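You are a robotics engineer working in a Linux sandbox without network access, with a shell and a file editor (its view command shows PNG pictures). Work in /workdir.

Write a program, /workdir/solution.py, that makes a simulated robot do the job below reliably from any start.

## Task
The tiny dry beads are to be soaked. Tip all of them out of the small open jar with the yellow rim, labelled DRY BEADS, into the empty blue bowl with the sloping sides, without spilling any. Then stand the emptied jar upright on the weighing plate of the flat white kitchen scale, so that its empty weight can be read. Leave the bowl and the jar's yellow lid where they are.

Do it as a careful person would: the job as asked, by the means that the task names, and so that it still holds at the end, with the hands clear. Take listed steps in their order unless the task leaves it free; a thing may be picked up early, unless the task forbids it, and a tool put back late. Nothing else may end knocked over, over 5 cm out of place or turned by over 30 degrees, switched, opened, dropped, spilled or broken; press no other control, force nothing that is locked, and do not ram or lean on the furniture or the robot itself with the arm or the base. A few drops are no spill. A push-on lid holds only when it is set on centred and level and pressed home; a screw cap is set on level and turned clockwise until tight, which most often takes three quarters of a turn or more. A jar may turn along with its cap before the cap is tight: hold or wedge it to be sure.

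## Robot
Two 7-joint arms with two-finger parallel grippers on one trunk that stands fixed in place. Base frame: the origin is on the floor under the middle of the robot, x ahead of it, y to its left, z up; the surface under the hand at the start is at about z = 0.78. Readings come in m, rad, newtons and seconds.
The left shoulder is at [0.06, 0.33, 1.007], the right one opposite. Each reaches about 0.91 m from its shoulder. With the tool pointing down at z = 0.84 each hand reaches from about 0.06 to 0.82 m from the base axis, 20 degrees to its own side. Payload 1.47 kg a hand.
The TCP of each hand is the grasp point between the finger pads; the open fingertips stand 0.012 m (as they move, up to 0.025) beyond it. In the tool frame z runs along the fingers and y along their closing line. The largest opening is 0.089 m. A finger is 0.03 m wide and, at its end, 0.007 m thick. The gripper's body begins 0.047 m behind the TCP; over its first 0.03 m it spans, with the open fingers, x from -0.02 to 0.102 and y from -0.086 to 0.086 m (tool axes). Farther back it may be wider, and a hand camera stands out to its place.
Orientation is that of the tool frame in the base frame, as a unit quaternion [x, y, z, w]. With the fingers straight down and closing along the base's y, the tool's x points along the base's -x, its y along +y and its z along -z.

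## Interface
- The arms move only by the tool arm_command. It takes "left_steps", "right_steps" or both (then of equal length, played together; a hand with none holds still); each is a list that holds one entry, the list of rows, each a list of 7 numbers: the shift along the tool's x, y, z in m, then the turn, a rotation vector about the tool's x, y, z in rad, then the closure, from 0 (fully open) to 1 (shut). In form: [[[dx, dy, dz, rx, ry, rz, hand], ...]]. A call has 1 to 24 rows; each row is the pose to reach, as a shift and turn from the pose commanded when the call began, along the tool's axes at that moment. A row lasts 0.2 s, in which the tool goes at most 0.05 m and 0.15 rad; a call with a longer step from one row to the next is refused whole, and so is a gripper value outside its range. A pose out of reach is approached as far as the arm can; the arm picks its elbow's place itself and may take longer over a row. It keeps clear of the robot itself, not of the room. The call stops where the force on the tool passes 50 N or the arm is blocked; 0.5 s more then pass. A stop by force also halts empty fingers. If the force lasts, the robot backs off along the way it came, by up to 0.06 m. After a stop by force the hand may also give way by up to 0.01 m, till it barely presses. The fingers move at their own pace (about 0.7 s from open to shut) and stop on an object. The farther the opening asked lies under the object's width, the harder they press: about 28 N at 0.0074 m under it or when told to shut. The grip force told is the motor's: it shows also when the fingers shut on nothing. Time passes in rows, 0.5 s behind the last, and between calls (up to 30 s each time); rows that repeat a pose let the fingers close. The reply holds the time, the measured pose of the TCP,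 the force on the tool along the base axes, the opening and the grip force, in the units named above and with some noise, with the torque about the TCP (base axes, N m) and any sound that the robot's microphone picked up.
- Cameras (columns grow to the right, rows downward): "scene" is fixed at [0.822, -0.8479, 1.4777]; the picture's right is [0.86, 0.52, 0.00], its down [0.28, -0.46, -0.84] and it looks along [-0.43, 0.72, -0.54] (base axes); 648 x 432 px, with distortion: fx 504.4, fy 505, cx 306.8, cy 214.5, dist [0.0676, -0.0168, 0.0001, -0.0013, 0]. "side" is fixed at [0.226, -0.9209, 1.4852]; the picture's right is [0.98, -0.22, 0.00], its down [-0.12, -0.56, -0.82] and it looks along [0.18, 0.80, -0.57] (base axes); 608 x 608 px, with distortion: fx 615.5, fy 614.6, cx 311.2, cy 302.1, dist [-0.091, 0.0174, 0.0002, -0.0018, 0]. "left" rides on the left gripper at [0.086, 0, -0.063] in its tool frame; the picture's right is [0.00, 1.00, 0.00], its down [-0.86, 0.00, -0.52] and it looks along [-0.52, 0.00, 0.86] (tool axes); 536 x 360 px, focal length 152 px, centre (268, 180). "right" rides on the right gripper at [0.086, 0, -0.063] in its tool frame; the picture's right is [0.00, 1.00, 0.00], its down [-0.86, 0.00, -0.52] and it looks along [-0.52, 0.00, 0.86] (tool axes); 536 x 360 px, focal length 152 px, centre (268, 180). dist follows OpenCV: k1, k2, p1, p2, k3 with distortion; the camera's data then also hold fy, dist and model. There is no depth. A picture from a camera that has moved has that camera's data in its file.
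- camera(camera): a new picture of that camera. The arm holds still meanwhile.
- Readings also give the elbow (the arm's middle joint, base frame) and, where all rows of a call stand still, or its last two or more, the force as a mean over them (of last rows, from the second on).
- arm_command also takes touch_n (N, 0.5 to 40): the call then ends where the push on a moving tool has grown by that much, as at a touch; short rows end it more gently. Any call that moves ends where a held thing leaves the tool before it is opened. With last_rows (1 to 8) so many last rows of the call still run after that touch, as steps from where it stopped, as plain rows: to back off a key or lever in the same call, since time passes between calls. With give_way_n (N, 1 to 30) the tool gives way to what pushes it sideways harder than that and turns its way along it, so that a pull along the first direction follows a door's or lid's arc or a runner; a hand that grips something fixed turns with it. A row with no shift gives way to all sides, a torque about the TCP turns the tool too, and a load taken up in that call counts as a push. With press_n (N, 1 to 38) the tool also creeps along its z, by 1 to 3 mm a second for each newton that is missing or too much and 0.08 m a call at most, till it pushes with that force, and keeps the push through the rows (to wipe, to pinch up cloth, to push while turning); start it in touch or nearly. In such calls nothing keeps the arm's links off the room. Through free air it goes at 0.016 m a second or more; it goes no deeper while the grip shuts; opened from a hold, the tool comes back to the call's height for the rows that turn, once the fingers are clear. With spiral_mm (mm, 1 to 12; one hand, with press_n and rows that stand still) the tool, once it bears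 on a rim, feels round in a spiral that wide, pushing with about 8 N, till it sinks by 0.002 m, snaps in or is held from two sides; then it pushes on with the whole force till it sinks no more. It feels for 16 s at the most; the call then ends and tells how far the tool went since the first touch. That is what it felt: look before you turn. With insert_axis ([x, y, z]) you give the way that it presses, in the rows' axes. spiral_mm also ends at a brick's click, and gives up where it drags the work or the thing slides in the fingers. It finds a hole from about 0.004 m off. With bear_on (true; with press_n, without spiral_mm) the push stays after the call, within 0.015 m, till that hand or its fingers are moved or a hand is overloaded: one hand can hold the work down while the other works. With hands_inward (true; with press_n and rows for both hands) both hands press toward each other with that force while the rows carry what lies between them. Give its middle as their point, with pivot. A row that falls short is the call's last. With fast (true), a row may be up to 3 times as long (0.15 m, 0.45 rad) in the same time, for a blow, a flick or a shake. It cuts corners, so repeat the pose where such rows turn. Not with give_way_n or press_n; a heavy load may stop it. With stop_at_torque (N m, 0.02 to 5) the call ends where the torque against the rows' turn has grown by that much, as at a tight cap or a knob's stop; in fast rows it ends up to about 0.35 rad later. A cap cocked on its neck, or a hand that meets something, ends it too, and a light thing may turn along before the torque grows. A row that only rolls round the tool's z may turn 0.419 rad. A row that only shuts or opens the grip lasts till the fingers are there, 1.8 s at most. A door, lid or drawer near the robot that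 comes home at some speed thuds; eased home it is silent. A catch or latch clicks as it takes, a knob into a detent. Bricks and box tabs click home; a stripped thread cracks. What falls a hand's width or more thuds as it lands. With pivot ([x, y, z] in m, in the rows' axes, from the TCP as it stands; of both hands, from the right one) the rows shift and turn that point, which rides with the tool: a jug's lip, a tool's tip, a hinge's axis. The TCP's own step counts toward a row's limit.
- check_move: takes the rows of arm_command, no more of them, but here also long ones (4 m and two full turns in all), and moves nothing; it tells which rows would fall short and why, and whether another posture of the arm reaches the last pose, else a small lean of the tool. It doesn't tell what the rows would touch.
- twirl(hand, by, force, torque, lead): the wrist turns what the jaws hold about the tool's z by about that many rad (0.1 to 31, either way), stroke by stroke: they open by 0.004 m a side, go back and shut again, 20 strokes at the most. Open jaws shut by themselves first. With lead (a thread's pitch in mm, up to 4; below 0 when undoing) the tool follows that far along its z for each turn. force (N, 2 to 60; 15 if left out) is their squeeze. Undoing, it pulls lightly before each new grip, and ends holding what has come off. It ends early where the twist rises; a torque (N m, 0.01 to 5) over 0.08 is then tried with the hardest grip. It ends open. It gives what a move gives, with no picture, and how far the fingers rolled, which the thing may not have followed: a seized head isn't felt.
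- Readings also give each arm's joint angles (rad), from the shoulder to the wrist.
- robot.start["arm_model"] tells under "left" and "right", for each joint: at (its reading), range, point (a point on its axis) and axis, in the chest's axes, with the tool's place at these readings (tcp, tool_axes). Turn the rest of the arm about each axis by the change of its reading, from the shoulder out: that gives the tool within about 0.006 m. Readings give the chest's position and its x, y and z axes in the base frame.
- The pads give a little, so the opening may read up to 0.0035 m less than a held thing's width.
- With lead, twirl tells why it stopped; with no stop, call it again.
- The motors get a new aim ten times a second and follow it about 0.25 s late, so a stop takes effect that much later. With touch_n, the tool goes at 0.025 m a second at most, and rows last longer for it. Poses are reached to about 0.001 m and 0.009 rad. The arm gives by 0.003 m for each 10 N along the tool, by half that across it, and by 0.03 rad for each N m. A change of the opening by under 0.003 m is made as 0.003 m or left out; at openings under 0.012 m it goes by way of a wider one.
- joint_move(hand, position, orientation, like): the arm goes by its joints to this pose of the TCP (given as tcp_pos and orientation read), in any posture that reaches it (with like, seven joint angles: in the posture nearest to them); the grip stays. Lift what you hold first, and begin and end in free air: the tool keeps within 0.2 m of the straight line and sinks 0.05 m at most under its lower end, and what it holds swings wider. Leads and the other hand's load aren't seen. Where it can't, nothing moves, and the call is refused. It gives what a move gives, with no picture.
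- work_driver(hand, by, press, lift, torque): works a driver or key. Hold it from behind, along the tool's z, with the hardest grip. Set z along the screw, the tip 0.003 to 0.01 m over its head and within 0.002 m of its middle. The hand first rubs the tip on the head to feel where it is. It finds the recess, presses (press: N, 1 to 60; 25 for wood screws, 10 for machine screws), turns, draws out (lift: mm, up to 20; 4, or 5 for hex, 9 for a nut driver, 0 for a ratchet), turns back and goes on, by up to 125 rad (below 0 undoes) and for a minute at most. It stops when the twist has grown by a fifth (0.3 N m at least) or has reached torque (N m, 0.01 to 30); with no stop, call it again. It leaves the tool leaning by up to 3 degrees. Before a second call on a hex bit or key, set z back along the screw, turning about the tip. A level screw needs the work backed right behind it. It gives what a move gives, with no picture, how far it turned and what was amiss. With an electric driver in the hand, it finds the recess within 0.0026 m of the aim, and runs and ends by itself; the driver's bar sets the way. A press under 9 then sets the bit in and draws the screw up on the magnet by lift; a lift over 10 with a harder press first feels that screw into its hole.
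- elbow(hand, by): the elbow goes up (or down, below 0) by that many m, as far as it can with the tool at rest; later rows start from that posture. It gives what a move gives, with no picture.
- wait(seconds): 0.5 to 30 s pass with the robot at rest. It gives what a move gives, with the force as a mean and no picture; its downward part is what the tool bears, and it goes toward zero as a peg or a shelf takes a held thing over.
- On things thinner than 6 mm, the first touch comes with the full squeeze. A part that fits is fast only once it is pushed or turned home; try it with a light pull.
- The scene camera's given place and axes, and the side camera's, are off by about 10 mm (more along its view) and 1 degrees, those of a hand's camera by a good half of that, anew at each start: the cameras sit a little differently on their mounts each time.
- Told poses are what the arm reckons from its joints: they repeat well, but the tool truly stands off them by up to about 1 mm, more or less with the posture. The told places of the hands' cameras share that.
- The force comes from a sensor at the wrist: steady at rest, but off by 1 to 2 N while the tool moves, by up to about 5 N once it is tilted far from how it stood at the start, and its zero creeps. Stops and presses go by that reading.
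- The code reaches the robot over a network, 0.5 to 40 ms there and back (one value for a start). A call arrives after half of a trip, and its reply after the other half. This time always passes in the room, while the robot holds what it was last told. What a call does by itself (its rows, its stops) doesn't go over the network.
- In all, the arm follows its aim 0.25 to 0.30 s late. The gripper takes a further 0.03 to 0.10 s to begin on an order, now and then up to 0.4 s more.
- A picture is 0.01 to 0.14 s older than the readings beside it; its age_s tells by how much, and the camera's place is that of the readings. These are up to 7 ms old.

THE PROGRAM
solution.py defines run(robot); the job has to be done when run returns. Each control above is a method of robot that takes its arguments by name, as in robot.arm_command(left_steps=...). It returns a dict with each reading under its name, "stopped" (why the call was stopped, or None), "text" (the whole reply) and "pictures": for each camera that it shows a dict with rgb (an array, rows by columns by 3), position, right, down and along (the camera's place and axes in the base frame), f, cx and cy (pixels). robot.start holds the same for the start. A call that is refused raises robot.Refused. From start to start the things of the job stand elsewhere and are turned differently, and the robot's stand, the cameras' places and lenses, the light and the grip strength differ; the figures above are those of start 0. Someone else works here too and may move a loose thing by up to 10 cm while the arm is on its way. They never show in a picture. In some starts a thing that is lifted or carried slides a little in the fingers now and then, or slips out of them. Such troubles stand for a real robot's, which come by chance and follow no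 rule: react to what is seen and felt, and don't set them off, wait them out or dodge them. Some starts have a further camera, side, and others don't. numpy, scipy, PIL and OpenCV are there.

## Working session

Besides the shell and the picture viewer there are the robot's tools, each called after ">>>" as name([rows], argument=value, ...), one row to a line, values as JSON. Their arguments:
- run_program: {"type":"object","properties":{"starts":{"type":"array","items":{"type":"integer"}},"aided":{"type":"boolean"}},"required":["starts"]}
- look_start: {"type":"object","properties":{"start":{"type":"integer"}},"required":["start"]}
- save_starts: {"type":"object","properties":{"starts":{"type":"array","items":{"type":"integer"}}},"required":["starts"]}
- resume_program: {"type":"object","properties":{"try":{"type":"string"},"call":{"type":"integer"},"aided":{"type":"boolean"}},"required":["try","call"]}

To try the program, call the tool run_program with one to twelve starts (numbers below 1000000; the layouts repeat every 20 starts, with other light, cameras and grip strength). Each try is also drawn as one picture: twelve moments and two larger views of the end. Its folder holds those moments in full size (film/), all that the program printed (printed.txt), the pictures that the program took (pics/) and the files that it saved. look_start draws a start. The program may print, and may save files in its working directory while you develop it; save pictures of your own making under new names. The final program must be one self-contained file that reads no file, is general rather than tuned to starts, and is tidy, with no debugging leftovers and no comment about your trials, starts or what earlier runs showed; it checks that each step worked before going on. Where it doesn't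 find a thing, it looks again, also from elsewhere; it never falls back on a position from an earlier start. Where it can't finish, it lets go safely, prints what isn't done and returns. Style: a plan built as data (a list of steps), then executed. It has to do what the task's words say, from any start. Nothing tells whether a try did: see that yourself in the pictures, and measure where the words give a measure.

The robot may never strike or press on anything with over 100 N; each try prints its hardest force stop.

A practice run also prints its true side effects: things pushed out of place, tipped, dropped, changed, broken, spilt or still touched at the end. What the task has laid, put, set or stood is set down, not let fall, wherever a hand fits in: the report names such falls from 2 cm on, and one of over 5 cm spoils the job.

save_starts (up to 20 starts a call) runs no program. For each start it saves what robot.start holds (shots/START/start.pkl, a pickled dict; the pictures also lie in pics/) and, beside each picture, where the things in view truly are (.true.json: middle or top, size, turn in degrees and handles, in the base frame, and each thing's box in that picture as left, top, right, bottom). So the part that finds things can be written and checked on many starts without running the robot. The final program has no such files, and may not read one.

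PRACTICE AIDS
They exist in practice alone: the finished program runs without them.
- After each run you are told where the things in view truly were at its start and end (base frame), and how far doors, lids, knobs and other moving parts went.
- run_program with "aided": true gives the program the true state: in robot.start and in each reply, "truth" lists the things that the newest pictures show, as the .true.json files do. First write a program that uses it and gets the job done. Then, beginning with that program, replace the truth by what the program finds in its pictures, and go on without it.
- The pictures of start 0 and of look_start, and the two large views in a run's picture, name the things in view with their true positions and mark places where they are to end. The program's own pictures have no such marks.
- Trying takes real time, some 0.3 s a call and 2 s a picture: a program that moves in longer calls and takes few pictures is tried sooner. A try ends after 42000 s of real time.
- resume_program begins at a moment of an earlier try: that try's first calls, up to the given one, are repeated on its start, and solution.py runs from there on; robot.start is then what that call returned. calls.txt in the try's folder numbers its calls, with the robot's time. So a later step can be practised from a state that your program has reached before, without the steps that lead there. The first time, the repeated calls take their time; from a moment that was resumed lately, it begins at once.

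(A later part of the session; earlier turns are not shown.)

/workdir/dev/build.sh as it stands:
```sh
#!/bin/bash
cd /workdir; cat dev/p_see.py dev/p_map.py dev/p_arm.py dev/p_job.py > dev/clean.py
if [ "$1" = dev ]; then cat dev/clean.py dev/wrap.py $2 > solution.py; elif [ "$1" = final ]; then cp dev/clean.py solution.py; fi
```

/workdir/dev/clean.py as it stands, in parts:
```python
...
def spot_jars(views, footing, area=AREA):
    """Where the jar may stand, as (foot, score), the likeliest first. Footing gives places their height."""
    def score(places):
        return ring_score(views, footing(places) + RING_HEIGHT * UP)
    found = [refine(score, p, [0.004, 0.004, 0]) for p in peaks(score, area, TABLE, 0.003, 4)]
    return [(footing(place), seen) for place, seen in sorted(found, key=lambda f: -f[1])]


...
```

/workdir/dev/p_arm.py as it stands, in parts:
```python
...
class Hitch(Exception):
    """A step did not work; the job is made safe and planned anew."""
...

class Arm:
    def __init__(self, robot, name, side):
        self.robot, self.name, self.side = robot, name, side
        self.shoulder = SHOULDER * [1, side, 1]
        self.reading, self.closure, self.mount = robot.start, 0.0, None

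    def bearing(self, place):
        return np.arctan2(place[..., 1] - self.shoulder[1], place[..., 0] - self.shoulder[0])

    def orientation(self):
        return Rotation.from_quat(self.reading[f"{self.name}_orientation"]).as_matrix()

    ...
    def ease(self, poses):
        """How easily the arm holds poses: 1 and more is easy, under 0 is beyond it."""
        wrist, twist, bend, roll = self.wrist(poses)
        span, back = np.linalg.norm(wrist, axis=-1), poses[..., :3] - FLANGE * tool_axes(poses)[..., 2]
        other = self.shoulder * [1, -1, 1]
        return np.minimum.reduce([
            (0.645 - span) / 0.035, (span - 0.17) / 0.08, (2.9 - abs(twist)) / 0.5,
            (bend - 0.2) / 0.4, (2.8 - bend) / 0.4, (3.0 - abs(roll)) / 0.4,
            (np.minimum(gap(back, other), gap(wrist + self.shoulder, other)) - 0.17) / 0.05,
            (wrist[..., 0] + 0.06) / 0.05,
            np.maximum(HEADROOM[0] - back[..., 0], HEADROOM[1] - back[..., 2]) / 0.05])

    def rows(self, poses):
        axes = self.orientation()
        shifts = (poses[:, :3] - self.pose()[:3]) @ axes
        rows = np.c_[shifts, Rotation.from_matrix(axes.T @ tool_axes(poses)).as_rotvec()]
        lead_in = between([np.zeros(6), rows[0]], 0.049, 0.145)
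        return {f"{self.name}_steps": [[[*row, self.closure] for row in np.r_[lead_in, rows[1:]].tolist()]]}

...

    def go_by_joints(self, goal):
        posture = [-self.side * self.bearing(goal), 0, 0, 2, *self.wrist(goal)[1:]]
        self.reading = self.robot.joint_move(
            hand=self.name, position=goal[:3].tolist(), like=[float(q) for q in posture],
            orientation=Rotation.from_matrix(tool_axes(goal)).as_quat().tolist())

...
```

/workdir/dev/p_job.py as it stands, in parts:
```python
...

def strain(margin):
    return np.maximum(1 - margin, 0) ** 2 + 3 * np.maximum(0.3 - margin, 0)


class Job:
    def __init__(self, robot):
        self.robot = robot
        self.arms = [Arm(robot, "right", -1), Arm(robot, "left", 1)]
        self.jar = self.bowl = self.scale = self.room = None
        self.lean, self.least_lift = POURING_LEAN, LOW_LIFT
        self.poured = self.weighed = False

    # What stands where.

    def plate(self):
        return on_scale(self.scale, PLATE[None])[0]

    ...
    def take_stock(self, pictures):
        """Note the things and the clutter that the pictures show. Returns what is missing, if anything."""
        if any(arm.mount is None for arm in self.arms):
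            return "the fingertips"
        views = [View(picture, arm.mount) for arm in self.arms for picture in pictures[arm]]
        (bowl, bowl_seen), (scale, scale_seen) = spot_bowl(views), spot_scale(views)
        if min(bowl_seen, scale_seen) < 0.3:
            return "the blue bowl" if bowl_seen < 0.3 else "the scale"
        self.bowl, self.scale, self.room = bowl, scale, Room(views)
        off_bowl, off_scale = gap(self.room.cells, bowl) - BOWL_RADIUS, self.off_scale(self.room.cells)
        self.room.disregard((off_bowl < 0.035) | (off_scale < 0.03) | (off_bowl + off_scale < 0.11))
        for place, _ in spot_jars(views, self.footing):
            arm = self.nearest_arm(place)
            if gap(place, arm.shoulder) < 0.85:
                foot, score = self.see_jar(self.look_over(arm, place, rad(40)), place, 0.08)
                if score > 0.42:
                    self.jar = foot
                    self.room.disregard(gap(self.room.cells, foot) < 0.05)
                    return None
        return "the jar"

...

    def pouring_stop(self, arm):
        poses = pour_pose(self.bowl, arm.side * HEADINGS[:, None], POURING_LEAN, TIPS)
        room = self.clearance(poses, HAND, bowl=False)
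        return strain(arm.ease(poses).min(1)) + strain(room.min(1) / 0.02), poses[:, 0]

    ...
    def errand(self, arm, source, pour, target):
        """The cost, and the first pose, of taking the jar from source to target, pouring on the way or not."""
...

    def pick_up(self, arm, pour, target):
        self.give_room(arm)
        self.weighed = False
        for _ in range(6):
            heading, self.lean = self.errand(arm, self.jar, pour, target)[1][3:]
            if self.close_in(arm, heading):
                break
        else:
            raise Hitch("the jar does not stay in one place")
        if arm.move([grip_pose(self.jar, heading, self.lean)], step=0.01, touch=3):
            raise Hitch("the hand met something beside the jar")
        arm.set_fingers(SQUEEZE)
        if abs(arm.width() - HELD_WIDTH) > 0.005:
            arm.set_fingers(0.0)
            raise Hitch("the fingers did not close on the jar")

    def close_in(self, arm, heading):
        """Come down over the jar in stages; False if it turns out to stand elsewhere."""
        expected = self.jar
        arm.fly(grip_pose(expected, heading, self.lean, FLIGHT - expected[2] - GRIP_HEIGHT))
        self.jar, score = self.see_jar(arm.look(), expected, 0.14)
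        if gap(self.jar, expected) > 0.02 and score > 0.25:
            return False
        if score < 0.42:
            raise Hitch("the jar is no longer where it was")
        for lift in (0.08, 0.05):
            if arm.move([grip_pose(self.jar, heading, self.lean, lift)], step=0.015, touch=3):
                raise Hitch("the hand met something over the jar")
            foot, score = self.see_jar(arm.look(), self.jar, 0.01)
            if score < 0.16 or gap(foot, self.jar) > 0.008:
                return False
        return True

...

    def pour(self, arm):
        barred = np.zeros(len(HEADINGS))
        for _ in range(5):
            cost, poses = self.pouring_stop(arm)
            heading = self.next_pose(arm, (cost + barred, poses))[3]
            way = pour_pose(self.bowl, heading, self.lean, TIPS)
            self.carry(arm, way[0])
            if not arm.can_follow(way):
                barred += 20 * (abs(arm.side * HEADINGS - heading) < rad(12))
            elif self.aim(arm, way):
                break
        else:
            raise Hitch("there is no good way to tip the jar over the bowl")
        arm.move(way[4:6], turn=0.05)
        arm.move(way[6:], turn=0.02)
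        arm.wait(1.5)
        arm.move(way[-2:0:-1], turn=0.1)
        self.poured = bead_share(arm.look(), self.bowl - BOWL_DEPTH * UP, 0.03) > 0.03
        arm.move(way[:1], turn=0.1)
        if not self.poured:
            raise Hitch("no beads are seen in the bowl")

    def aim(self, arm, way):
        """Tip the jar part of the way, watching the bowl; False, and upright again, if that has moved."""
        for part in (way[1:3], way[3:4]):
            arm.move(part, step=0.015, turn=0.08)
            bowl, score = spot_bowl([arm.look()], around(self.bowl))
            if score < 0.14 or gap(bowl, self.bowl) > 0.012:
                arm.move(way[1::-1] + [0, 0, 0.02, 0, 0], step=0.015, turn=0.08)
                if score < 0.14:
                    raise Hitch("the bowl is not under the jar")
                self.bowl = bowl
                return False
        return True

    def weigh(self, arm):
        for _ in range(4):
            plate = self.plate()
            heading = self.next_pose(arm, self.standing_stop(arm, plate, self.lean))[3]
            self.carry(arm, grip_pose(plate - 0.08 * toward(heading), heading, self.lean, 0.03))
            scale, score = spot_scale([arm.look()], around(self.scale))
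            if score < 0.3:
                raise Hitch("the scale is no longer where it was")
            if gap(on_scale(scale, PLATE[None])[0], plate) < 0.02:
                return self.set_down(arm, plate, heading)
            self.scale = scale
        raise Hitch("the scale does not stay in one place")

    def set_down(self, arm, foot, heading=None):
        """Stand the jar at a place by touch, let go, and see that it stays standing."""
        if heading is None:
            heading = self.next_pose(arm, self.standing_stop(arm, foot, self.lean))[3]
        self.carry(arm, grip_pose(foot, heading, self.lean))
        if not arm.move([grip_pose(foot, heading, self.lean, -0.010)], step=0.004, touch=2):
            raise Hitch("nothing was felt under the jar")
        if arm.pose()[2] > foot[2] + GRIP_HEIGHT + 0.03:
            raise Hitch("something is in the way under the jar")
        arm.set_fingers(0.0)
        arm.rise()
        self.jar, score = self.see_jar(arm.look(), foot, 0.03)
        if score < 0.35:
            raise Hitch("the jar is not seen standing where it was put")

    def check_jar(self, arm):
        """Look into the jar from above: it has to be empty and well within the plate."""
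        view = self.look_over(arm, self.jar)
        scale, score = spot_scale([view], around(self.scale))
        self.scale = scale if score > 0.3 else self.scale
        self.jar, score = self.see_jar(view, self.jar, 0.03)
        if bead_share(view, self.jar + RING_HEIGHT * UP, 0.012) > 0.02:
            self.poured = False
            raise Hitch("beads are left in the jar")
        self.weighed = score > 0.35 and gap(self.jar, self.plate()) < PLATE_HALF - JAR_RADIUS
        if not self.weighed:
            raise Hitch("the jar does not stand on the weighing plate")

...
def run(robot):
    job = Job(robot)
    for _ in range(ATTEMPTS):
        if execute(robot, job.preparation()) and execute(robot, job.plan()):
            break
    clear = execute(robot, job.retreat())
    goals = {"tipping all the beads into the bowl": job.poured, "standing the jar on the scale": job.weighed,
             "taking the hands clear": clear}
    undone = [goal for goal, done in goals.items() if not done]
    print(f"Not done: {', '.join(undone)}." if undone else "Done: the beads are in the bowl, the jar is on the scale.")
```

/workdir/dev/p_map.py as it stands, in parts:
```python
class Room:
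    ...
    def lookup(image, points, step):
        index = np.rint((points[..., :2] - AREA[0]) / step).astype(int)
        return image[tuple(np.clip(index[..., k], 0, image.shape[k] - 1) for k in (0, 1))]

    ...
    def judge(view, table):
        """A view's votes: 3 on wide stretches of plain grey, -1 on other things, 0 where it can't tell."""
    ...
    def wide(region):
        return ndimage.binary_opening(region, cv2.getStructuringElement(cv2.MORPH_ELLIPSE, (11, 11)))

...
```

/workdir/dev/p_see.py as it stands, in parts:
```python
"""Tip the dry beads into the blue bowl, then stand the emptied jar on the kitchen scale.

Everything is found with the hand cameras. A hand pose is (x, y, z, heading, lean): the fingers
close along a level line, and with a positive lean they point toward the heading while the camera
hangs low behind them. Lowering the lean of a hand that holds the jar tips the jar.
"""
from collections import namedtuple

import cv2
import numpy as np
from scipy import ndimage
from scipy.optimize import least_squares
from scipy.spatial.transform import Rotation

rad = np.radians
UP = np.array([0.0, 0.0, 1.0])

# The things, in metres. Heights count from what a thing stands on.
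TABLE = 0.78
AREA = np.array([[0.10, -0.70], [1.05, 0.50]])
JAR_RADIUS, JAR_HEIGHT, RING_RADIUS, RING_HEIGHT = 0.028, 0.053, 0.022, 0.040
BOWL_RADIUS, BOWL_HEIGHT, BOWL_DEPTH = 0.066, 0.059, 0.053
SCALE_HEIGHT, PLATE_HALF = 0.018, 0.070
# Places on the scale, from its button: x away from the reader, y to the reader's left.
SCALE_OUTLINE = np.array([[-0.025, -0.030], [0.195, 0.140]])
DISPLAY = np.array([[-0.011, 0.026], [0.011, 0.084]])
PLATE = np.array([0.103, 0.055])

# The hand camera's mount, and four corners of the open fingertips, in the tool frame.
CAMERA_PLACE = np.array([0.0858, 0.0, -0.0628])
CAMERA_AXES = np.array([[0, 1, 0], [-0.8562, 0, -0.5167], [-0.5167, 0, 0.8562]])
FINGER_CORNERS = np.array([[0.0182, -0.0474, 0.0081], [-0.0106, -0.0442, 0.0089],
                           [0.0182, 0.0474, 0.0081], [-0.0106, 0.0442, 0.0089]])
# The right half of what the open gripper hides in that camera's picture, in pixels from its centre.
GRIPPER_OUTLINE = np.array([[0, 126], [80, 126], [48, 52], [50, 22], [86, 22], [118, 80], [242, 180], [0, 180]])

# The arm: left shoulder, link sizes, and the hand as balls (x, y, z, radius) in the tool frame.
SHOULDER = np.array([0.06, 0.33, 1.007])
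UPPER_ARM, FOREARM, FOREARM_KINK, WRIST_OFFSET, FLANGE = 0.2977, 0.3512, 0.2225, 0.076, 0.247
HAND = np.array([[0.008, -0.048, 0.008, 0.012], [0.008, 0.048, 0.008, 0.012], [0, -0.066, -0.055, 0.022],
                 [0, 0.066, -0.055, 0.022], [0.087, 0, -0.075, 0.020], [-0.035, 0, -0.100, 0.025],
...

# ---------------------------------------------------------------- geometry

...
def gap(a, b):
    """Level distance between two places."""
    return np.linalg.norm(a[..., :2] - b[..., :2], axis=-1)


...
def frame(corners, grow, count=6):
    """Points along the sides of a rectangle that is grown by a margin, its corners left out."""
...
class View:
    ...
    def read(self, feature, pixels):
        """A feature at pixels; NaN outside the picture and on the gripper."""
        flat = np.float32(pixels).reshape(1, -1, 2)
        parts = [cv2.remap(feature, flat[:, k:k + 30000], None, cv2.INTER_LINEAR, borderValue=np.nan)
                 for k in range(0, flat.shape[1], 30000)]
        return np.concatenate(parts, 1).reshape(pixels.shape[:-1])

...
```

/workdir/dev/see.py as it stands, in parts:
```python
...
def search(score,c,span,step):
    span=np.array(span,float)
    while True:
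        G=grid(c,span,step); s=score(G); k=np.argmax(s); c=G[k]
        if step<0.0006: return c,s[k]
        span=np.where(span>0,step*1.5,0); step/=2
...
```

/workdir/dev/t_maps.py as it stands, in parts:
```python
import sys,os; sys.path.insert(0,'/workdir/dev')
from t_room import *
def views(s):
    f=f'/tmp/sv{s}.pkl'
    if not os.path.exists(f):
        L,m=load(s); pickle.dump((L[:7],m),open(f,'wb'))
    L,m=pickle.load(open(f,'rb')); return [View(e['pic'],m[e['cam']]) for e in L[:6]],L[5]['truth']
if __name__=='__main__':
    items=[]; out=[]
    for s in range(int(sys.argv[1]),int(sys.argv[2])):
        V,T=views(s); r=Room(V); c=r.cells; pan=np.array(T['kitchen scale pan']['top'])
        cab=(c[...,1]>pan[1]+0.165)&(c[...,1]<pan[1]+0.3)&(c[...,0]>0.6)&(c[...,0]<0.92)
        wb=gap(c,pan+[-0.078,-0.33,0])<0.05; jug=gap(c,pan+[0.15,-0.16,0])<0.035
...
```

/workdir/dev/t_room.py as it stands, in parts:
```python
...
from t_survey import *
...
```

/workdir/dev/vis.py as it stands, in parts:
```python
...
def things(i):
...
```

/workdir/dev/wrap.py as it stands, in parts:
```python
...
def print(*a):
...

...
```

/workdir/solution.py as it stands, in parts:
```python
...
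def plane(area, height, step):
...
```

```bash
cd /workdir && cat > /tmp/t3.py <<'EOF'
import glob,re,numpy as np,collections
S=collections.defaultdict(list)
for d in sorted(glob.glob('/workdir/runs/01[2-8]_start*')):
    where=''
    for l in open(d+'/trace.txt'):
        m=re.search(r'PIC \d+ \w+ (\S+)',l)
        if m: where=m[1]; continue
        m=re.match(r'\s+spot_jars.*?err \[(.*?)\] scores (.*)',l)
        if m:
            sc=[float(x) for x in m[2].split()]; e=np.linalg.norm(np.array(m[1].split(),float))
            S[where+(' true' if e<12 else ' FALSE')].append(sc[0])
            if len(sc)>1: S[where+' second'].append(sc[1])
for k in sorted(S): v=np.sort(S[k]); print(f"{k:45s}",len(v),v[:4],v[-4:])
EOF
python3 /tmp/t3.py
```

```text
check_jar/look_over second                    34 [0.06 0.06 0.06 0.07] [0.1  0.1  0.11 0.12]
check_jar/look_over true                      34 [0.57 0.62 0.65 0.68] [0.9  0.92 0.93 0.96]
let_go/set_down true                          2 [0.86 0.96] [0.86 0.96]
pick_up/close_in FALSE                        1 [0.] [0.]
pick_up/close_in second                       52 [0.12 0.12 0.13 0.13] [0.23 0.24 0.25 0.26]
pick_up/close_in true                         149 [0.26 0.39 0.4  0.4 ] [0.95 0.95 0.96 0.96]
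set_down second                               6 [0.08 0.09 0.11 0.12] [0.11 0.12 0.12 0.13]
set_down true                                 7 [0.76 0.84 0.87 0.88] [0.88 0.89 0.9  0.94]
survey FALSE                                  6 [0.11 0.11 0.11 0.12] [0.11 0.12 0.12 0.14]
survey second                                 56 [0.05 0.06 0.06 0.06] [0.14 0.14 0.15 0.16]
survey true                                   50 [0.08 0.09 0.09 0.09] [0.44 0.47 0.51 0.6 ]
survey/take_stock/look_over FALSE             13 [0.07 0.1  0.11 0.14] [0.2  0.22 0.24 0.25]
survey/take_stock/look_over second            78 [0.05 0.07 0.08 0.08] [0.19 0.19 0.19 0.21]
survey/take_stock/look_over true              65 [0.21 0.22 0.23 0.23] [0.83 0.84 0.85 0.85]
weigh/set_down second                         31 [0.06 0.06 0.07 0.07] [0.28 0.3  0.3  0.31]
weigh/set_down true                           34 [0.73 0.73 0.76 0.79] [0.93 0.95 0.95 0.95]
```

```bash
cd /workdir && for d in runs/01[5-8]_start*; do awk -v d=${d#runs/} '/ plan \[/{printf "%s:%s\n", d, s; s=""} /PIC/{w=$NF} /spot_jars/ && w ~ /survey/{match($0,/err.*/); e=substr($0,RSTART); gsub(/ +/," ",e); s=s " | " e}' $d/trace.txt; done | sed 's/\(\.[0-9]\)[0-9]\{2\}/\1/g; s/scores//g; s/err //g' | cut -c1-230
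```

```text
015_start141: | [-1.25 4. ]  0.44 0.07 0.06 0.06 | [1.4 1.75 ]  0.84 0.16 0.16 0.14
015_start142: | [-1.0 0.25 ]  0.35 0.09 0.08 0.07 | [1.0 0.9]  0.82 0.15 0.11 0.11
015_start143: | [0. 1.4]  0.60 0.13 0.09 0.07 | [2.5 0.5]  0.79 0.12 0.12 0.12
015_start144: | [-0.75 0.8]  0.40 0.08 0.07 0.07 | [ 0.5 -0.75]  0.63 0.14 0.09 0.03
015_start145: | [0.4 0.8]  0.37 0.10 0.10 0.07 | [1.75 1.3]  0.69 0.12 0.08 0.07
015_start146: | [0.8 0.1]  0.41 0.08 0.08 0.06 | [2.5 1.0]  0.68 0.16 0.15 0.08
015_start147: | [ 0.9 -1.5 ]  0.26 0.08 0.07 0.06 | [2.5 1.75 ]  0.70 0.21 0.16 0.14
015_start148: | [-1.6 0.75 ]  0.31 0.16 0.13 0.11 | [-0.9 -0.0]  0.79 0.19 0.11 0.08
015_start149: | [-0.25 1.4]  0.21 0.10 0.08 0.06 | [1.5 1.3]  0.61 0.18 0.13 0.10
015_start150: | [-1.3 6. ]  0.38 0.05 0.05 0.04 | [1.9 2.5]  0.58 0.14 0.10 0.09
016_start141: | [-1.1 4. ]  0.44 0.07 0.07 0.07 | [2.4 1.6]  0.83 0.15 0.15 0.14
016_start151: | [1.25 1.5 ]  0.25 0.10 0.08 0.08 | [-2.1 -0.5 ]  0.70 0.16 0.12 0.08
016_start151: | [ 1.25 -0.3]  0.27 0.11 0.10 0.08 | [-2.5 -1.0]  0.68 0.18 0.13 0.07
016_start152: | [-3.5 2.3]  0.19 0.10 0.10 0.08 | [1.5 1.5 ]  0.78 0.13 0.12 0.09
016_start153: | [0.5 0.5]  0.40 0.06 0.06 0.05 | [2. 1.3]  0.55 0.15 0.12 0.04
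016_start154: | [-1.0 2.6]  0.44 0.09 0.09 0.09 | [1.8 1.5]  0.78 0.14 0.10 0.04
016_start155: | [-2. 0.25]  0.32 0.07 0.07 0.07 | [0. 0.75]  0.83 0.16 0.16 0.14
016_start156: | [1.4 0.8]  0.36 0.11 0.08 0.06 | [1.3 1.25 ]  0.75 0.12 0.11 0.09
016_start157: | [2.1 0.6]  0.32 0.09 0.08 0.07 | [-0.3 4.0]  0.71 0.17 0.17 0.07
016_start157: | [2.1 1.8]  0.51 0.09 0.08 0.06 | [1.1 1.25 ]  0.74 0.08 0.08 0.07
016_start158: | [0.1 1.5]  0.41 0.12 0.11 0.07 | [1.8 0.5]  0.82 0.10 0.08 0.03
016_start159: | [-0.75 3.3]  0.42 0.14 0.12 0.09 | [2. 1.4]  0.85 0.14 0.11 0.04
016_start160: | [-0.25 0.4]  0.29 0.08 0.07 0.06 | [3. 1.]  0.68 0.17 0.12 0.09
016_start160: | [2.8 4.8]  0.19 0.09 0.07 0.06 | [3.0 1. ]  0.66 0.16 0.12 0.11
016_start161: | [ 0.5 -0.75]  0.36 0.07 0.05 0.04 | [0.25 0.1]  0.68 0.12 0.11 0.10
017_start12: | [-1.6 1.8]  0.30 0.14 0.09 0.08 | [1. 0.8]  0.85 0.15 0.14 0.12
017_start13: | [0.1 1.6]  0.25 0.07 0.06 0.06 | [1.6 1.25 ]  0.63 0.15 0.13 0.06
017_start3: | [-1.5 2.25 ]  0.33 0.12 0.09 0.08 | [1.6 0.8]  0.80 0.18 0.14 0.12
017_start4: | [-1.6 0.9]  0.39 0.10 0.08 0.07 | [-1. -1.9]  0.79 0.17 0.12 0.11
017_start8: | [-0.1 -0.75 ]  0.38 0.12 0.12 0.11 | [-0.3 -1.3]  0.72 0.17 0.10 0.06
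018_start162: | [0.5 4.0]  0.40 0.13 0.11 0.08 | [2.5 1.4]  0.77 0.17 0.14 0.13
018_start163: | [-5.6 -5.0]  0.35 0.13 0.09 0.07 | [1.8 0.5]  0.80 0.16 0.13 0.12
018_start163: | [-5.25 -5.5]  0.34 0.14 0.12 0.08 | [1.75 0.75]  0.81 0.15 0.13 0.12
018_start164: | [-2.3 0.1]  0.40 0.09 0.08 0.08 | [-0.25 -0.5 ]  0.56 0.12 0.08 0.04
018_start165: | [0.25 1.5 ]  0.17 0.06 0.05 0.04 | [1.25 1.5]  0.53 0.11 0.08 0.06
018_start166: | [ 2.75 -3.6]  0.21 0.09 0.06 0.06 | [2.4 1.3]  0.60 0.14 0.12 0.08
018_start166: | [ 2.75 -0.3]  0.47 0.08 0.06 0.05 | [-1.1 1.6]  0.60 0.05 0.01 0.01
018_start167: | [0.1 0.1]  0.16 0.08 0.05 0.05 | [2.0 0.6]  0.64 0.19 0.14 0.12
018_start168: | [-1.5 0.9]  0.28 0.15 0.10 0.09 | [-0.5 -0.3]  0.57 0.10 0.06 0.05
018_start168: | [ 555.8 -559.1]  0.14 0.09 0.08 0.08 | [ 183. -366.4]  0.14 0.13 0.13 0.08 | [ 213.5 -375.0]  0.19 0.16 0.14 0.13 | [-0.0 0.5 ]  0.41 0.08 0.07 0.07 | [-0.5 -0.5 ]  0.55 0.10 0.09 0.05
018_start169: | [-2.5 2.1]  0.24 0.12 0.08 0.07 | [1.0 0.8]  0.75 0.12 0.10 0.08
```

```bash
cd /workdir && cp dev/p_job.py dev/old_job_2.py && cp dev/p_see.py dev/old_see_2.py && python3 - <<'EOF'
s=open('dev/p_see.py').read()
head=s[:s.index("# ---------------------------------------------------------------- geometry")]
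new='''"""Tip the dry beads into the blue bowl, then stand the emptied jar on the kitchen scale.

Everything is found with the hand cameras. The job is planned as a list of steps, each of which
checks its own result; after a step that did not work, the hands are freed, the table is looked
over again and what is left is planned anew.

A hand pose is (x, y, z, heading, lean): the fingers close along a level line, and with a positive
lean they point toward the heading while the camera hangs low behind them. Lowering the lean of a
hand that holds the jar tips the jar.
"""
from collections import namedtuple

import cv2
import numpy as np
from scipy import ndimage
from scipy.optimize import least_squares
from scipy.spatial.transform import Rotation

rad = np.radians
UP = np.array([0.0, 0.0, 1.0])
ATTEMPTS = 8

# The table's height, and the corners of the area that is searched. All lengths are in metres.
TABLE = 0.78
AREA = np.array([[0.10, -0.70], [1.05, 0.50]])

# The things. Heights count from what a thing stands on; the ring is the jar's yellow rim.
JAR_RADIUS, RING_RADIUS, RING_HEIGHT = 0.028, 0.022, 0.040
BOWL_RADIUS, BOWL_HEIGHT, BOWL_DEPTH = 0.066, 0.059, 0.053
SCALE_HEIGHT, PLATE_HALF = 0.018, 0.070

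# Places on the scale, from its button: x away from the reader, y to the reader's left.
SCALE_OUTLINE = np.array([[-0.025, -0.030], [0.195, 0.140]])
DISPLAY = np.array([[-0.011, 0.026], [0.011, 0.084]])
PLATE = np.array([0.103, 0.055])

# The least scores for a thing in plain view, and for one that shows edge-on or half hidden.
JAR_SEEN, BOWL_SEEN, SCALE_SEEN = 0.38, 0.30, 0.30
GLIMPSED = 0.15

# The hand camera's mount, and four corners of the open fingertips, in the tool frame.
CAMERA_PLACE = np.array([0.0858, 0.0, -0.0628])
CAMERA_AXES = np.array([[0, 1, 0], [-0.8562, 0, -0.5167], [-0.5167, 0, 0.8562]])
FINGER_CORNERS = np.array([[0.0182, -0.0474, 0.0081], [-0.0106, -0.0442, 0.0089],
                           [0.0182, 0.0474, 0.0081], [-0.0106, 0.0442, 0.0089]])

# The right half of what the open gripper hides in that camera's picture, in pixels from its centre.
GRIPPER_OUTLINE = np.array([[0, 126], [80, 126], [48, 52], [50, 22], [86, 22], [118, 80], [242, 180], [0, 180]])

# The left shoulder and the arm's links.
SHOULDER = np.array([0.06, 0.33, 1.007])
UPPER_ARM, FOREARM, FOREARM_KINK, WRIST_OFFSET, FLANGE = 0.2977, 0.3512, 0.2225, 0.076, 0.247

# The hand, and the jar in it (as gripped, and slid down), as balls (x, y, z, radius) in the tool frame.
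HAND = np.array([[0.008, -0.048, 0.008, 0.012], [0.008, 0.048, 0.008, 0.012], [0, -0.066, -0.055, 0.022],
                 [0, 0.066, -0.055, 0.022], [0.087, 0, -0.075, 0.020], [-0.035, 0, -0.100, 0.025],
                 [0, 0, -0.080, 0.040], [0, 0, -0.130, 0.045], [0, 0, -0.190, 0.045], [0, 0, -0.260, 0.050]])
HELD_JAR = np.array([[0, 0, 0.008, 0.034], [0.008, 0, 0.017, 0.034]])

# The empty hand travels at FLIGHT or higher. Beyond LAMP_X the wrist keeps below LAMP_Z.
FLIGHT, LAMP_X, LAMP_Z = 0.93, 0.58, 1.21

# Poses of the left hand (angles in degrees): out of the way, and two rounds of looks over the table.
PARK = (0.29, 0.56, 1.08, 150, 0)
LOOKOUTS = [[(0.42, 0.34, 1.02, 90, -10), (0.58, 0.16, 1.00, 180, -25), (0.42, 0.08, 1.02, 90, -10)],
            [(0.34, 0.42, 0.98, 110, -10), (0.54, 0.30, 0.96, 180, -25), (0.52, 0.00, 0.96, 70, 0),
             (0.32, 0.10, 0.98, 90, -10)]]

# The grip: its place on the jar, the closure asked, and the opening with and without the jar.
GRIP_HEIGHT, GRIP_BACK = 0.032, 0.005
SQUEEZE, HELD_WIDTH, EMPTY_WIDTH = 0.48, 0.055, 0.048

# The headings and leans to choose from, and how far the jar is lifted at the least.
HEADINGS = rad(np.arange(-60, 421, 7.5))
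POURING_LEAN, CARRYING_LEANS = rad(42), rad([22, 32, 42])
LOW_LIFT, HIGH_LIFT = 0.025, 0.115

# The pour: the stages of the tip, the jar's lip in the tool frame, how far it stays short of the
# bowl's middle, and its height over the rim by tip.
TIPS = rad([0, 20, 40, 60, 80, 100, 115, 128, 140])
LIP, LIP_SHORT = np.array([-0.029, 0, -0.001]), 0.008
LIP_OVER_RIM = rad([0, 40, 80, 128, 140]), [0.076, 0.066, 0.037, 0.034, 0.044]


'''
s=s.replace(head,new)
open('dev/p_see.py','w').write(s)

s=open('dev/p_arm.py').read()
s=s.replace("HEADROOM[0]","LAMP_X").replace("HEADROOM[1]","LAMP_Z")
s=s.replace('''class Arm:
    def __init__''','''class Arm:
    """One arm with its hand and camera; side is 1 for the left and -1 for the right."""

    def __init__''')
s=s.replace('''    def rows(self, poses):
''','''    def rows(self, poses):
        """Poses as the argument of a command."""
''')
s=s.replace('''    def go_by_joints(self, goal):
''','''    def go_by_joints(self, goal):
        """Go to a pose in the posture with the elbow up."""
''')
open('dev/p_arm.py','w').write(s)

s=open('dev/p_job.py').read()
def rep(a,b):
    global s
    assert s.count(a)==1,(a,s.count(a))
    s=s.replace(a,b)
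rep('''def strain(margin):
''','''def strain(margin):
    """The cost of a margin: nothing from 1 up, and steep toward 0."""
''')
rep('''class Job:
    def __init__(self, robot):
        self.robot = robot
''','''class Job:
    """What is known of the things and what is done so far, with the steps and plans that do the rest."""

    def __init__(self, robot):
''')
rep('''        if min(bowl_seen, scale_seen) < 0.3:
            return "the blue bowl" if bowl_seen < 0.3 else "the scale"
''','''        if bowl_seen < BOWL_SEEN:
            return "the blue bowl"
        if scale_seen < SCALE_SEEN:
            return "the scale"
''')
rep("                if score > 0.42:\n","                if score >= JAR_SEEN:\n")
rep('''        if gap(self.jar, expected) > 0.02 and score > 0.25:
            return False
        if score < 0.42:
            raise Hitch("the jar is no longer where it was")
''','''        if score < JAR_SEEN:
            raise Hitch("the jar is no longer where it was")
        if gap(self.jar, expected) > 0.02:
            return False
''')
rep("if score < 0.16 or gap","if score < GLIMPSED or gap")
rep("            if score < 0.14 or gap(bowl","            if score < GLIMPSED or gap(bowl")
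rep("                if score < 0.14:","                if score < GLIMPSED:")
rep("            if score < 0.3:\n","            if score < SCALE_SEEN:\n")
rep("        if score < 0.35:\n","        if score < JAR_SEEN:\n")
rep("scale if score > 0.3 else","scale if score >= SCALE_SEEN else")
rep("self.weighed = score > 0.35 and","self.weighed = score >= JAR_SEEN and")
rep('''    def pick_up(self, arm, pour, target):
''','''    def pick_up(self, arm, pour, target):
        """Grip the jar from the side that suits the rest of this hand's errand."""
''')
rep('''    def pour(self, arm):
''','''    def pour(self, arm):
        """Tip the jar slowly about its lip, low over the bowl, and see that the beads lie in there."""
''')
rep('''    def weigh(self, arm):
''','''    def weigh(self, arm):
        """Take the jar to the scale, see that it is still there, and stand the jar on its plate."""
''')
rep('''    def pouring_stop(self, arm):
''','''    def pouring_stop(self, arm):
        """The hand that tips the jar over the bowl."""
''')
rep('''    print(f"Not done: {', '.join(undone)}." if undone else "Done: the beads are in the bowl, the jar is on the scale.")''',
'''    if undone:
        print(f"Not done: {', '.join(undone)}.")
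    else:
        print("Done: the beads are in the bowl, and the empty jar stands on the scale.")''')
open('dev/p_job.py','w').write(s)
EOF
dev/build.sh final && python3 -c "
import sys; sys.path.insert(0,'.')
import solution; print('ok')" && wc -l solution.py && awk 'length>116' solution.py; sed -n '/^class Room/,/^# ---.*the arms/p' solution.py; rm -rf __pycache__
```

```text
ok
928 solution.py
class Room:
    """How high things may stand: space is filled, from the table up, until the views show bare table
    behind it. The tabletop is the rectangle round the largest bare patch; beside it only the robot's
    own space counts as free."""

    CELL, FINE = 0.01, 0.004
    TALLEST, CABINET, OWN_SPACE = 0.13, 0.09, 0.45

    def __init__(self, views):
        self.cells, fine = plane(AREA, TABLE, self.CELL), plane(AREA, TABLE, self.FINE)
        voxels = self.cells[:, :, None] + np.arange(0, self.TALLEST, self.CELL)[:, None] * UP
        verdicts, votes = [self.judge(view, fine) for view in views], 0
        patches, _ = ndimage.label(self.wide(sum(verdicts) > 0))
        sizes = np.bincount(patches.flat)[patches] * (patches > 0) * self.FINE ** 2
        tabletop = np.outer((sizes == sizes.max()).any(1), (sizes == sizes.max()).any(0))
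        bare = tabletop & (sizes > 0.005)
        for view, verdict in zip(views, verdicts):
            rays = voxels - view.origin
            behind = view.origin + rays * (TABLE - view.origin[2]) / rays[..., 2:]
            votes += self.lookup(np.where(bare, verdict, -abs(verdict)), behind, self.FINE)
        self.tabletop = self.lookup(tabletop, self.cells, self.FINE)
        filled = np.logical_and.accumulate(votes <= 0, -1)
        self.open_table = ndimage.distance_transform_edt(~filled[..., 0], self.CELL)
        labels, _ = ndimage.label(filled[..., 0] & (self.cells[..., 0] < self.OWN_SPACE))
        filled[(labels > 0) & np.isin(labels, labels[0])] = False
        beside = self.CABINET + np.floor(ndimage.distance_transform_edt(~self.tabletop) / 3) * self.CELL
        self.height = np.minimum(filled.sum(-1) * self.CELL, np.where(self.tabletop, self.TALLEST, beside))
        self.distances = {}

    @staticmethod
    def lookup(image, points, step):
        index = np.rint((points[..., :2] - AREA[0]) / step).astype(int)
        return image[tuple(np.clip(index[..., k], 0, image.shape[k] - 1) for k in (0, 1))]

    @staticmethod
    def judge(view, table):
        """A view's votes: 3 on wide stretches of plain grey, -1 on other things, 0 where it can't tell."""
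        light, *colours = (view.at(cv2.GaussianBlur(feature, (0, 0), 1.0), table)
                           for feature in (view.light, view.yellow, view.blue, view.green))
        bend = np.abs(light - cv2.GaussianBlur(light, (0, 0), 1.5))
        shown = np.isfinite(bend) & (gap(table, view.origin) < 1.8 * (view.origin[2] - TABLE))
        shown &= ~ndimage.binary_dilation(light < np.nanpercentile(view.light, 75) - 1.0, iterations=3)
        grey = shown & (np.max(colours, 0) < 0.13)
        plain = grey & (bend < np.clip(7 * np.median(bend[grey]) if grey.any() else 0, 0.008, 0.025))
        return 4 * Room.wide(plain) - shown

    @staticmethod
    def wide(region):
        return ndimage.binary_opening(region, cv2.getStructuringElement(cv2.MORPH_ELLIPSE, (11, 11)))

    def disregard(self, cells):
        """Leave out what stands on these cells of the tabletop."""
        self.height[cells & self.tabletop] = 0

    def clearance(self, poses, balls, further):
        """The room left around balls that ride with the hand, among the clutter and further heights."""
        height = np.maximum(self.height, further)
        key = height.tobytes()
        if key not in self.distances:
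            free = np.arange(0, 0.35, self.CELL) >= height[..., None]
            self.distances[key] = ndimage.distance_transform_edt(free, self.CELL) - self.CELL / 2
        centres = poses[..., None, :3] + balls[:, :3] @ np.swapaxes(tool_axes(poses), -1, -2)
        index = np.moveaxis(centres - self.cells[0, 0], -1, 0) / self.CELL
        return (ndimage.map_coordinates(self.distances[key], index, order=1, mode="nearest") - balls[:, 3]).min(-1)


# ---------------------------------------------------------------- the arms
```

```bash
cd /workdir && python3 - <<'EOF'
s=open('dev/p_map.py').read()
old=s[s.index('    """How high things'):s.index("    @staticmethod\n    def lookup")]
new='''    """How high things may stand, by cell. Where the views can't tell, the table counts as full to the
    height of TALLEST; beside it stands a CABINET, except in the robot's own space."""

    CELL, FINE = 0.01, 0.004
    TALLEST, CABINET, OWN_SPACE = 0.13, 0.09, 0.45

    def __init__(self, views):
        self.cells, self.distances = plane(AREA, TABLE, self.CELL), {}
        self.tabletop, filled = self.carve(views)
        self.open_table = ndimage.distance_transform_edt(~filled[..., 0], self.CELL)
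        labels, _ = ndimage.label(filled[..., 0] & (self.cells[..., 0] < self.OWN_SPACE))
        filled[(labels > 0) & np.isin(labels, labels[0])] = False
        beside = self.CABINET + ndimage.distance_transform_edt(~self.tabletop) // 3 * self.CELL
        self.height = np.minimum(filled.sum(-1) * self.CELL, np.where(self.tabletop, self.TALLEST, beside))

    def carve(self, views):
        """The tabletop, which is the rectangle round the largest bare patch, and the space that is
        filled: each column from the table up, until the views show bare table behind it."""
        verdicts = [self.judge(view, plane(AREA, TABLE, self.FINE)) for view in views]
        patches, _ = ndimage.label(self.wide(sum(verdicts) > 0))
        sizes = np.bincount(patches.flat)[patches] * (patches > 0) * self.FINE ** 2
        tabletop = np.outer((sizes == sizes.max()).any(1), (sizes == sizes.max()).any(0))
        bare = tabletop & (sizes > 0.005)
        voxels, votes = self.cells[:, :, None] + np.arange(0, self.TALLEST, self.CELL)[:, None] * UP, 0
        for view, verdict in zip(views, verdicts):
            rays = voxels - view.origin
            behind = view.origin + rays * (TABLE - view.origin[2]) / rays[..., 2:]
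            votes += self.lookup(np.where(bare, verdict, -abs(verdict)), behind, self.FINE)
        return self.lookup(tabletop, self.cells, self.FINE), np.logical_and.accumulate(votes <= 0, -1)

'''
s=s.replace(old,new)
open('dev/p_map.py','w').write(s)
EOF
dev/build.sh final && python3 dev/t_maps.py 121 131 && grep -c "truth\|open(\|pickle" solution.py; cp solution.py dev/final_1.py
```

```text
cab/whitebowl/jug holes, filled share
121: 0.00 0.17 0.00 0.27 | 122: 0.00 0.08 0.05 0.25 | 123: 0.00 0.07 0.12 0.25 | 124: 0.00 0.09 0.05 0.23 | 125: 0.00 0.00 0.08 0.23
126: 0.00 0.05 0.00 0.26 | 127: 0.00 0.07 0.05 0.27 | 128: 0.00 0.09 0.00 0.22 | 129: 0.00 0.04 0.08 0.24 | 130: 0.00 0.14 0.12 0.28
0
```

>>> run_program(starts=[200,201,202,203,204,205,206,207,208,209])

```text
start 200: the program ran to its end; ended at 124 s after 64 calls; force stops 0; side effects: none; picture: runs/019_start200/film.png
truly, at the start (base frame, m): dry beads jar middle [0.401, -0.462, 0.806], turned 12.0 degrees; soaking bowl middle [0.315, 0.047, 0.81], turned 110.0 degrees; kitchen scale pan top [0.719, 0.09, 0.798], turned -90.0 degrees; dry beads jar lid middle [0.43, -0.35, 0.786], turned -90.0 degrees; spoon middle [0.506, -0.24, 0.789], turned -82.0 degrees
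truly, at the end (base frame, m): dry beads jar middle [0.723, 0.092, 0.824], turned -55.0 degrees; soaking bowl middle [0.315, 0.047, 0.81], turned 110.0 degrees; kitchen scale pan top [0.719, 0.09, 0.798], turned -90.0 degrees; dry beads jar lid middle [0.43, -0.35, 0.786], turned -90.0 degrees
truly, parts that move: kitchen scale tare button slides from 0 (shut) to 2 (open) mm: -0 at the start, -0 to -0 on the way, -0 at the end; dial turns from 0 (shut) to 355 (open) degrees: 0 at the start, 0 to 0 on the way, 0 at the end; top craft drawer unit drawer slides from 0 (shut) to 365 (open) mm: 0 at the start, 0 to 0 on the way, 0 at the end
Done: the beads are in the bowl, and the empty jar stands on the scale.

start 201: the program ran to its end; ended at 126 s after 63 calls; force stops 0; side effects: none; picture: runs/019_start201/film.png
truly, at the start (base frame, m): dry beads jar middle [0.299, -0.158, 0.806], turned 66.0 degrees; soaking bowl middle [0.519, 0.135, 0.81], turned -126.0 degrees; kitchen scale pan top [0.835, 0.09, 0.798], turned -90.0 degrees; dry beads jar lid middle [0.43, -0.35, 0.786], turned -90.0 degrees
truly, at the end (base frame, m): dry beads jar middle [0.839, 0.086, 0.824], turned -174.0 degrees; soaking bowl middle [0.519, 0.135, 0.81], turned -126.0 degrees; kitchen scale pan top [0.835, 0.09, 0.798], turned -90.0 degrees; dry beads jar lid middle [0.43, -0.35, 0.786], turned -90.0 degrees
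truly, parts that move: kitchen scale tare button slides from 0 (shut) to 2 (open) mm: -0 at the start, -0 to -0 on the way, -0 at the end; dial turns from 0 (shut) to 355 (open) degrees: 0 at the start, 0 to 0 on the way, 0 at the end; top craft drawer unit drawer slides from 0 (shut) to 365 (open) mm: 0 at the start, 0 to 0 on the way, 0 at the end
Done: the beads are in the bowl, and the empty jar stands on the scale.

start 202: the program ran to its end; ended at 123 s after 64 calls; force stops 0; side effects: none; picture: runs/019_start202/film.png
truly, at the start (base frame, m): dry beads jar middle [0.312, -0.269, 0.806], turned -118.0 degrees; soaking bowl middle [0.435, 0.008, 0.81], turned -152.0 degrees; kitchen scale pan top [0.768, 0.078, 0.798], turned -90.0 degrees; dry beads jar lid middle [0.43, -0.3, 0.786], turned -90.0 degrees; spoon middle [0.555, -0.252, 0.789], turned -82.0 degrees; kitchen scale tare button middle [0.664, 0.023, 0.799], slid to -0.0 (shut 0.0, open 0.002)
truly, at the end (base frame, m): dry beads jar middle [0.773, 0.07, 0.824], turned -23.0 degrees; soaking bowl middle [0.435, 0.008, 0.81], turned -152.0 degrees; kitchen scale pan top [0.768, 0.078, 0.798], turned -90.0 degrees; dry beads jar lid middle [0.43, -0.3, 0.786], turned -90.0 degrees; orange tape liner middle [0.635, -0.551, 0.79], its own corners [[0.581, -0.529, 0.79], [0.585, -0.58, 0.79], [0.69, -0.572, 0.79], [0.686, -0.521, 0.79]], 100% lying open
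truly, parts that move: kitchen scale tare button slides from 0 (shut) to 2 (open) mm: -0 at the start, -0 to -0 on the way, -0 at the end; dial turns from 0 (shut) to 355 (open) degrees: 0 at the start, 0 to 0 on the way, 0 at the end; top craft drawer unit drawer slides from 0 (shut) to 365 (open) mm: 0 at the start, 0 to 0 on the way, 0 at the end
Done: the beads are in the bowl, and the empty jar stands on the scale.

start 203: the program ran to its end; ended at 115 s after 61 calls; force stops 0; side effects: none; picture: runs/019_start203/film.png
truly, at the start (base frame, m): dry beads jar middle [0.237, -0.078, 0.806], turned -161.0 degrees; soaking bowl middle [0.361, 0.216, 0.81], turned 28.0 degrees; kitchen scale pan top [0.687, 0.19, 0.798], turned -90.0 degrees; spoon middle [0.474, -0.14, 0.789], turned -82.0 degrees
truly, at the end (base frame, m): dry beads jar middle [0.686, 0.188, 0.824], turned 7.0 degrees; soaking bowl middle [0.361, 0.216, 0.81], turned 28.0 degrees; kitchen scale pan top [0.687, 0.19, 0.798], turned -90.0 degrees; orange tape liner middle [0.586, -0.501, 0.79], its own corners [[0.531, -0.479, 0.79], [0.535, -0.53, 0.79], [0.64, -0.522, 0.79], [0.636, -0.471, 0.79]], 100% lying open; gift card middle [0.66, 0.53, 0.871], turned -86.0 degrees; clear phone case middle [0.599, -0.499, 0.785], turned -86.0 degrees; phone middle [0.599, -0.499, 0.785], turned -86.0 degrees; dry beads jar lid middle [0.38, -0.25, 0.786], turned -90.0 degrees
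truly, parts that move: kitchen scale tare button slides from 0 (shut) to 2 (open) mm: -0 at the start, -0 to -0 on the way, -0 at the end; dial turns from 0 (shut) to 355 (open) degrees: 0 at the start, 0 to 0 on the way, 0 at the end; top craft drawer unit drawer slides from 0 (shut) to 365 (open) mm: 0 at the start, 0 to 0 on the way, 0 at the end; ink pad lid turns from 0 (shut) to 176 (open) degrees: 176 at the start, 176 to 176 on the way, 176 at the end
Done: the beads are in the bowl, and the empty jar stands on the scale.

start 204: the program ran to its end; ended at 213 s after 119 calls; force stops 0; side effects: none; picture: runs/019_start204/film.png
truly, at the start (base frame, m): dry beads jar middle [0.276, 0.007, 0.806], turned -21.0 degrees; soaking bowl middle [0.335, -0.15, 0.81], turned -90.0 degrees; kitchen scale pan top [0.738, 0.14, 0.798], turned -90.0 degrees; dry beads jar lid middle [0.43, -0.3, 0.786], turned -90.0 degrees; spoon middle [0.525, -0.19, 0.789], turned -82.0 degrees; bead bowl middle [0.66, -0.19, 0.808], turned -90.0 degrees
truly, at the end (base frame, m): dry beads jar middle [0.74, 0.14, 0.824], turned 144.0 degrees; soaking bowl middle [0.335, -0.15, 0.81], turned -90.0 degrees; kitchen scale pan top [0.738, 0.14, 0.798], turned -90.0 degrees; dry beads jar lid middle [0.43, -0.3, 0.786], turned -90.0 degrees; orange tape liner middle [0.635, -0.551, 0.79], its own corners [[0.581, -0.529, 0.79], [0.585, -0.58, 0.79], [0.69, -0.572, 0.79], [0.686, -0.521, 0.79]], 100% lying open
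truly, parts that move: kitchen scale tare button slides from 0 (shut) to 2 (open) mm: -0 at the start, -0 to -0 on the way, -0 at the end; dial turns from 0 (shut) to 355 (open) degrees: 0 at the start, 0 to 0 on the way, 0 at the end; top craft drawer unit drawer slides from 0 (shut) to 365 (open) mm: 0 at the start, 0 to 0 on the way, 0 at the end
Could not tip the beads into the bowl: the jar left the fingers.
Could not stand the jar on the scale: the jar left the fingers.
Done: the beads are in the bowl, and the empty jar stands on the scale.

start 205: the program ran to its end; ended at 122 s after 63 calls; force stops 0; side effects: none; picture: runs/019_start205/film.png
truly, at the start (base frame, m): dry beads jar middle [0.483, -0.326, 0.806], turned 141.0 degrees; soaking bowl middle [0.404, 0.097, 0.81], turned -146.0 degrees; kitchen scale pan top [0.801, 0.19, 0.798], turned -90.0 degrees; dry beads jar lid middle [0.43, -0.25, 0.786], turned -90.0 degrees; spoon middle [0.588, -0.14, 0.789], turned -82.0 degrees
truly, at the end (base frame, m): dry beads jar middle [0.803, 0.191, 0.824], turned -166.0 degrees; soaking bowl middle [0.404, 0.097, 0.81], turned -146.0 degrees; kitchen scale pan top [0.801, 0.19, 0.798], turned -90.0 degrees; dry beads jar lid middle [0.43, -0.25, 0.786], turned -90.0 degrees
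truly, parts that move: kitchen scale tare button slides from 0 (shut) to 2 (open) mm: -0 at the start, -0 to -0 on the way, -0 at the end; dial turns from 0 (shut) to 355 (open) degrees: 0 at the start, 0 to 0 on the way, 0 at the end; phone power key slides from 0 (shut) to 0 (open) mm: -0 at the start, -0 to -0 on the way, -0 at the end; top craft drawer unit drawer slides from 0 (shut) to 365 (open) mm: 0 at the start, 0 to 0 on the way, 0 at the end
Done: the beads are in the bowl, and the empty jar stands on the scale.

start 206: the program ran to its end; ended at 144 s after 76 calls; force stops 0; side effects: none; picture: runs/019_start206/film.png
truly, at the start (base frame, m): dry beads jar middle [0.475, -0.232, 0.806], turned -116.0 degrees; soaking bowl middle [0.412, 0.098, 0.81], turned -32.0 degrees; kitchen scale pan top [0.834, 0.09, 0.798], turned -90.0 degrees
truly, at the end (base frame, m): dry beads jar middle [0.838, 0.092, 0.824], turned -64.0 degrees; soaking bowl middle [0.412, 0.098, 0.81], turned -32.0 degrees; kitchen scale pan top [0.834, 0.09, 0.798], turned -90.0 degrees; dry beads jar lid middle [0.43, -0.35, 0.786], turned -90.0 degrees
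truly, parts that move: kitchen scale tare button slides from 0 (shut) to 2 (open) mm: -0 at the start, -0 to -0 on the way, -0 at the end; dial turns from 0 (shut) to 355 (open) degrees: 0 at the start, 0 to 0 on the way, 0 at the end; phone power key slides from 0 (shut) to 0 (open) mm: -0 at the start, -0 to -0 on the way, -0 at the end; top craft drawer unit drawer slides from 0 (shut) to 365 (open) mm: 0 at the start, 0 to 0 on the way, 0 at the end
Done: the beads are in the bowl, and the empty jar stands on the scale.

start 207: the program ran to its end; ended at 129 s after 66 calls; force stops 0; side effects: none; picture: runs/019_start207/film.png
truly, at the start (base frame, m): dry beads jar middle [0.386, -0.226, 0.806], turned 42.0 degrees; soaking bowl middle [0.545, 0.113, 0.81], turned -131.0 degrees; kitchen scale pan top [0.818, 0.041, 0.798], turned -90.0 degrees; dry beads jar lid middle [0.48, -0.35, 0.786], turned -90.0 degrees
truly, at the end (base frame, m): dry beads jar middle [0.82, 0.04, 0.824], turned 140.0 degrees; soaking bowl middle [0.545, 0.113, 0.81], turned -131.0 degrees; kitchen scale pan top [0.818, 0.041, 0.798], turned -90.0 degrees; dry beads jar lid middle [0.48, -0.35, 0.786], turned -90.0 degrees
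truly, parts that move: kitchen scale tare button slides from 0 (shut) to 2 (open) mm: -0 at the start, -0 to -0 on the way, -0 at the end; top craft drawer unit drawer slides from 0 (shut) to 365 (open) mm: 0 at the start, 0 to 0 on the way, 0 at the end
Done: the beads are in the bowl, and the empty jar stands on the scale.

start 208: the program ran to its end; ended at 135 s after 74 calls; force stops 0; side effects: none; picture: runs/019_start208/film.png
truly, at the start (base frame, m): dry beads jar middle [0.32, 0.004, 0.806], turned 46.0 degrees; soaking bowl middle [0.422, 0.192, 0.81], turned 135.0 degrees; kitchen scale pan top [0.821, 0.19, 0.798], turned -90.0 degrees; dry beads jar lid middle [0.43, -0.25, 0.786], turned -90.0 degrees; spoon middle [0.608, -0.14, 0.789], turned -82.0 degrees
truly, at the end (base frame, m): dry beads jar middle [0.824, 0.194, 0.824], turned 140.0 degrees; soaking bowl middle [0.422, 0.192, 0.81], turned 135.0 degrees; kitchen scale pan top [0.821, 0.19, 0.798], turned -90.0 degrees; dry beads jar lid middle [0.43, -0.25, 0.786], turned -90.0 degrees
truly, parts that move: kitchen scale tare button slides from 0 (shut) to 2 (open) mm: -0 at the start, -0 to -0 on the way, -0 at the end; dial turns from 0 (shut) to 355 (open) degrees: 0 at the start, 0 to 0 on the way, 0 at the end; rubber roll turns from 0 (shut) to 360 (open) degrees: 0 at the start, 0 to 0 on the way, 0 at the end; top craft drawer unit drawer slides from 0 (shut) to 365 (open) mm: 0 at the start, 0 to 0 on the way, 0 at the end
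Done: the beads are in the bowl, and the empty jar stands on the scale.

start 209: the program ran to its end; ended at 116 s after 60 calls; force stops 0; side effects: none; picture: runs/019_start209/film.png
truly, at the start (base frame, m): dry beads jar middle [0.336, -0.244, 0.806], turned -134.0 degrees; soaking bowl middle [0.427, 0.035, 0.81], turned -95.0 degrees; kitchen scale pan top [0.768, 0.184, 0.798], turned -90.0 degrees; dry beads jar lid middle [0.43, -0.3, 0.786], turned -90.0 degrees; spoon middle [0.555, -0.146, 0.789], turned -82.0 degrees
truly, at the end (base frame, m): dry beads jar middle [0.769, 0.186, 0.824], turned -59.0 degrees; soaking bowl middle [0.427, 0.035, 0.81], turned -95.0 degrees; kitchen scale pan top [0.768, 0.184, 0.798], turned -90.0 degrees; dry beads jar lid middle [0.43, -0.3, 0.786], turned -90.0 degrees; orange tape liner middle [0.635, -0.551, 0.79], its own corners [[0.581, -0.529, 0.79], [0.585, -0.58, 0.79], [0.69, -0.572, 0.79], [0.686, -0.521, 0.79]], 100% lying open
truly, parts that move: kitchen scale tare button slides from 0 (shut) to 2 (open) mm: -0 at the start, -0 to -0 on the way, -0 at the end; dial turns from 0 (shut) to 355 (open) degrees: 0 at the start, 0 to 0 on the way, 0 at the end; top craft drawer unit drawer slides from 0 (shut) to 365 (open) mm: 0 at the start, 0 to 0 on the way, 0 at the end
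Done: the beads are in the bowl, and the empty jar stands on the scale.
```

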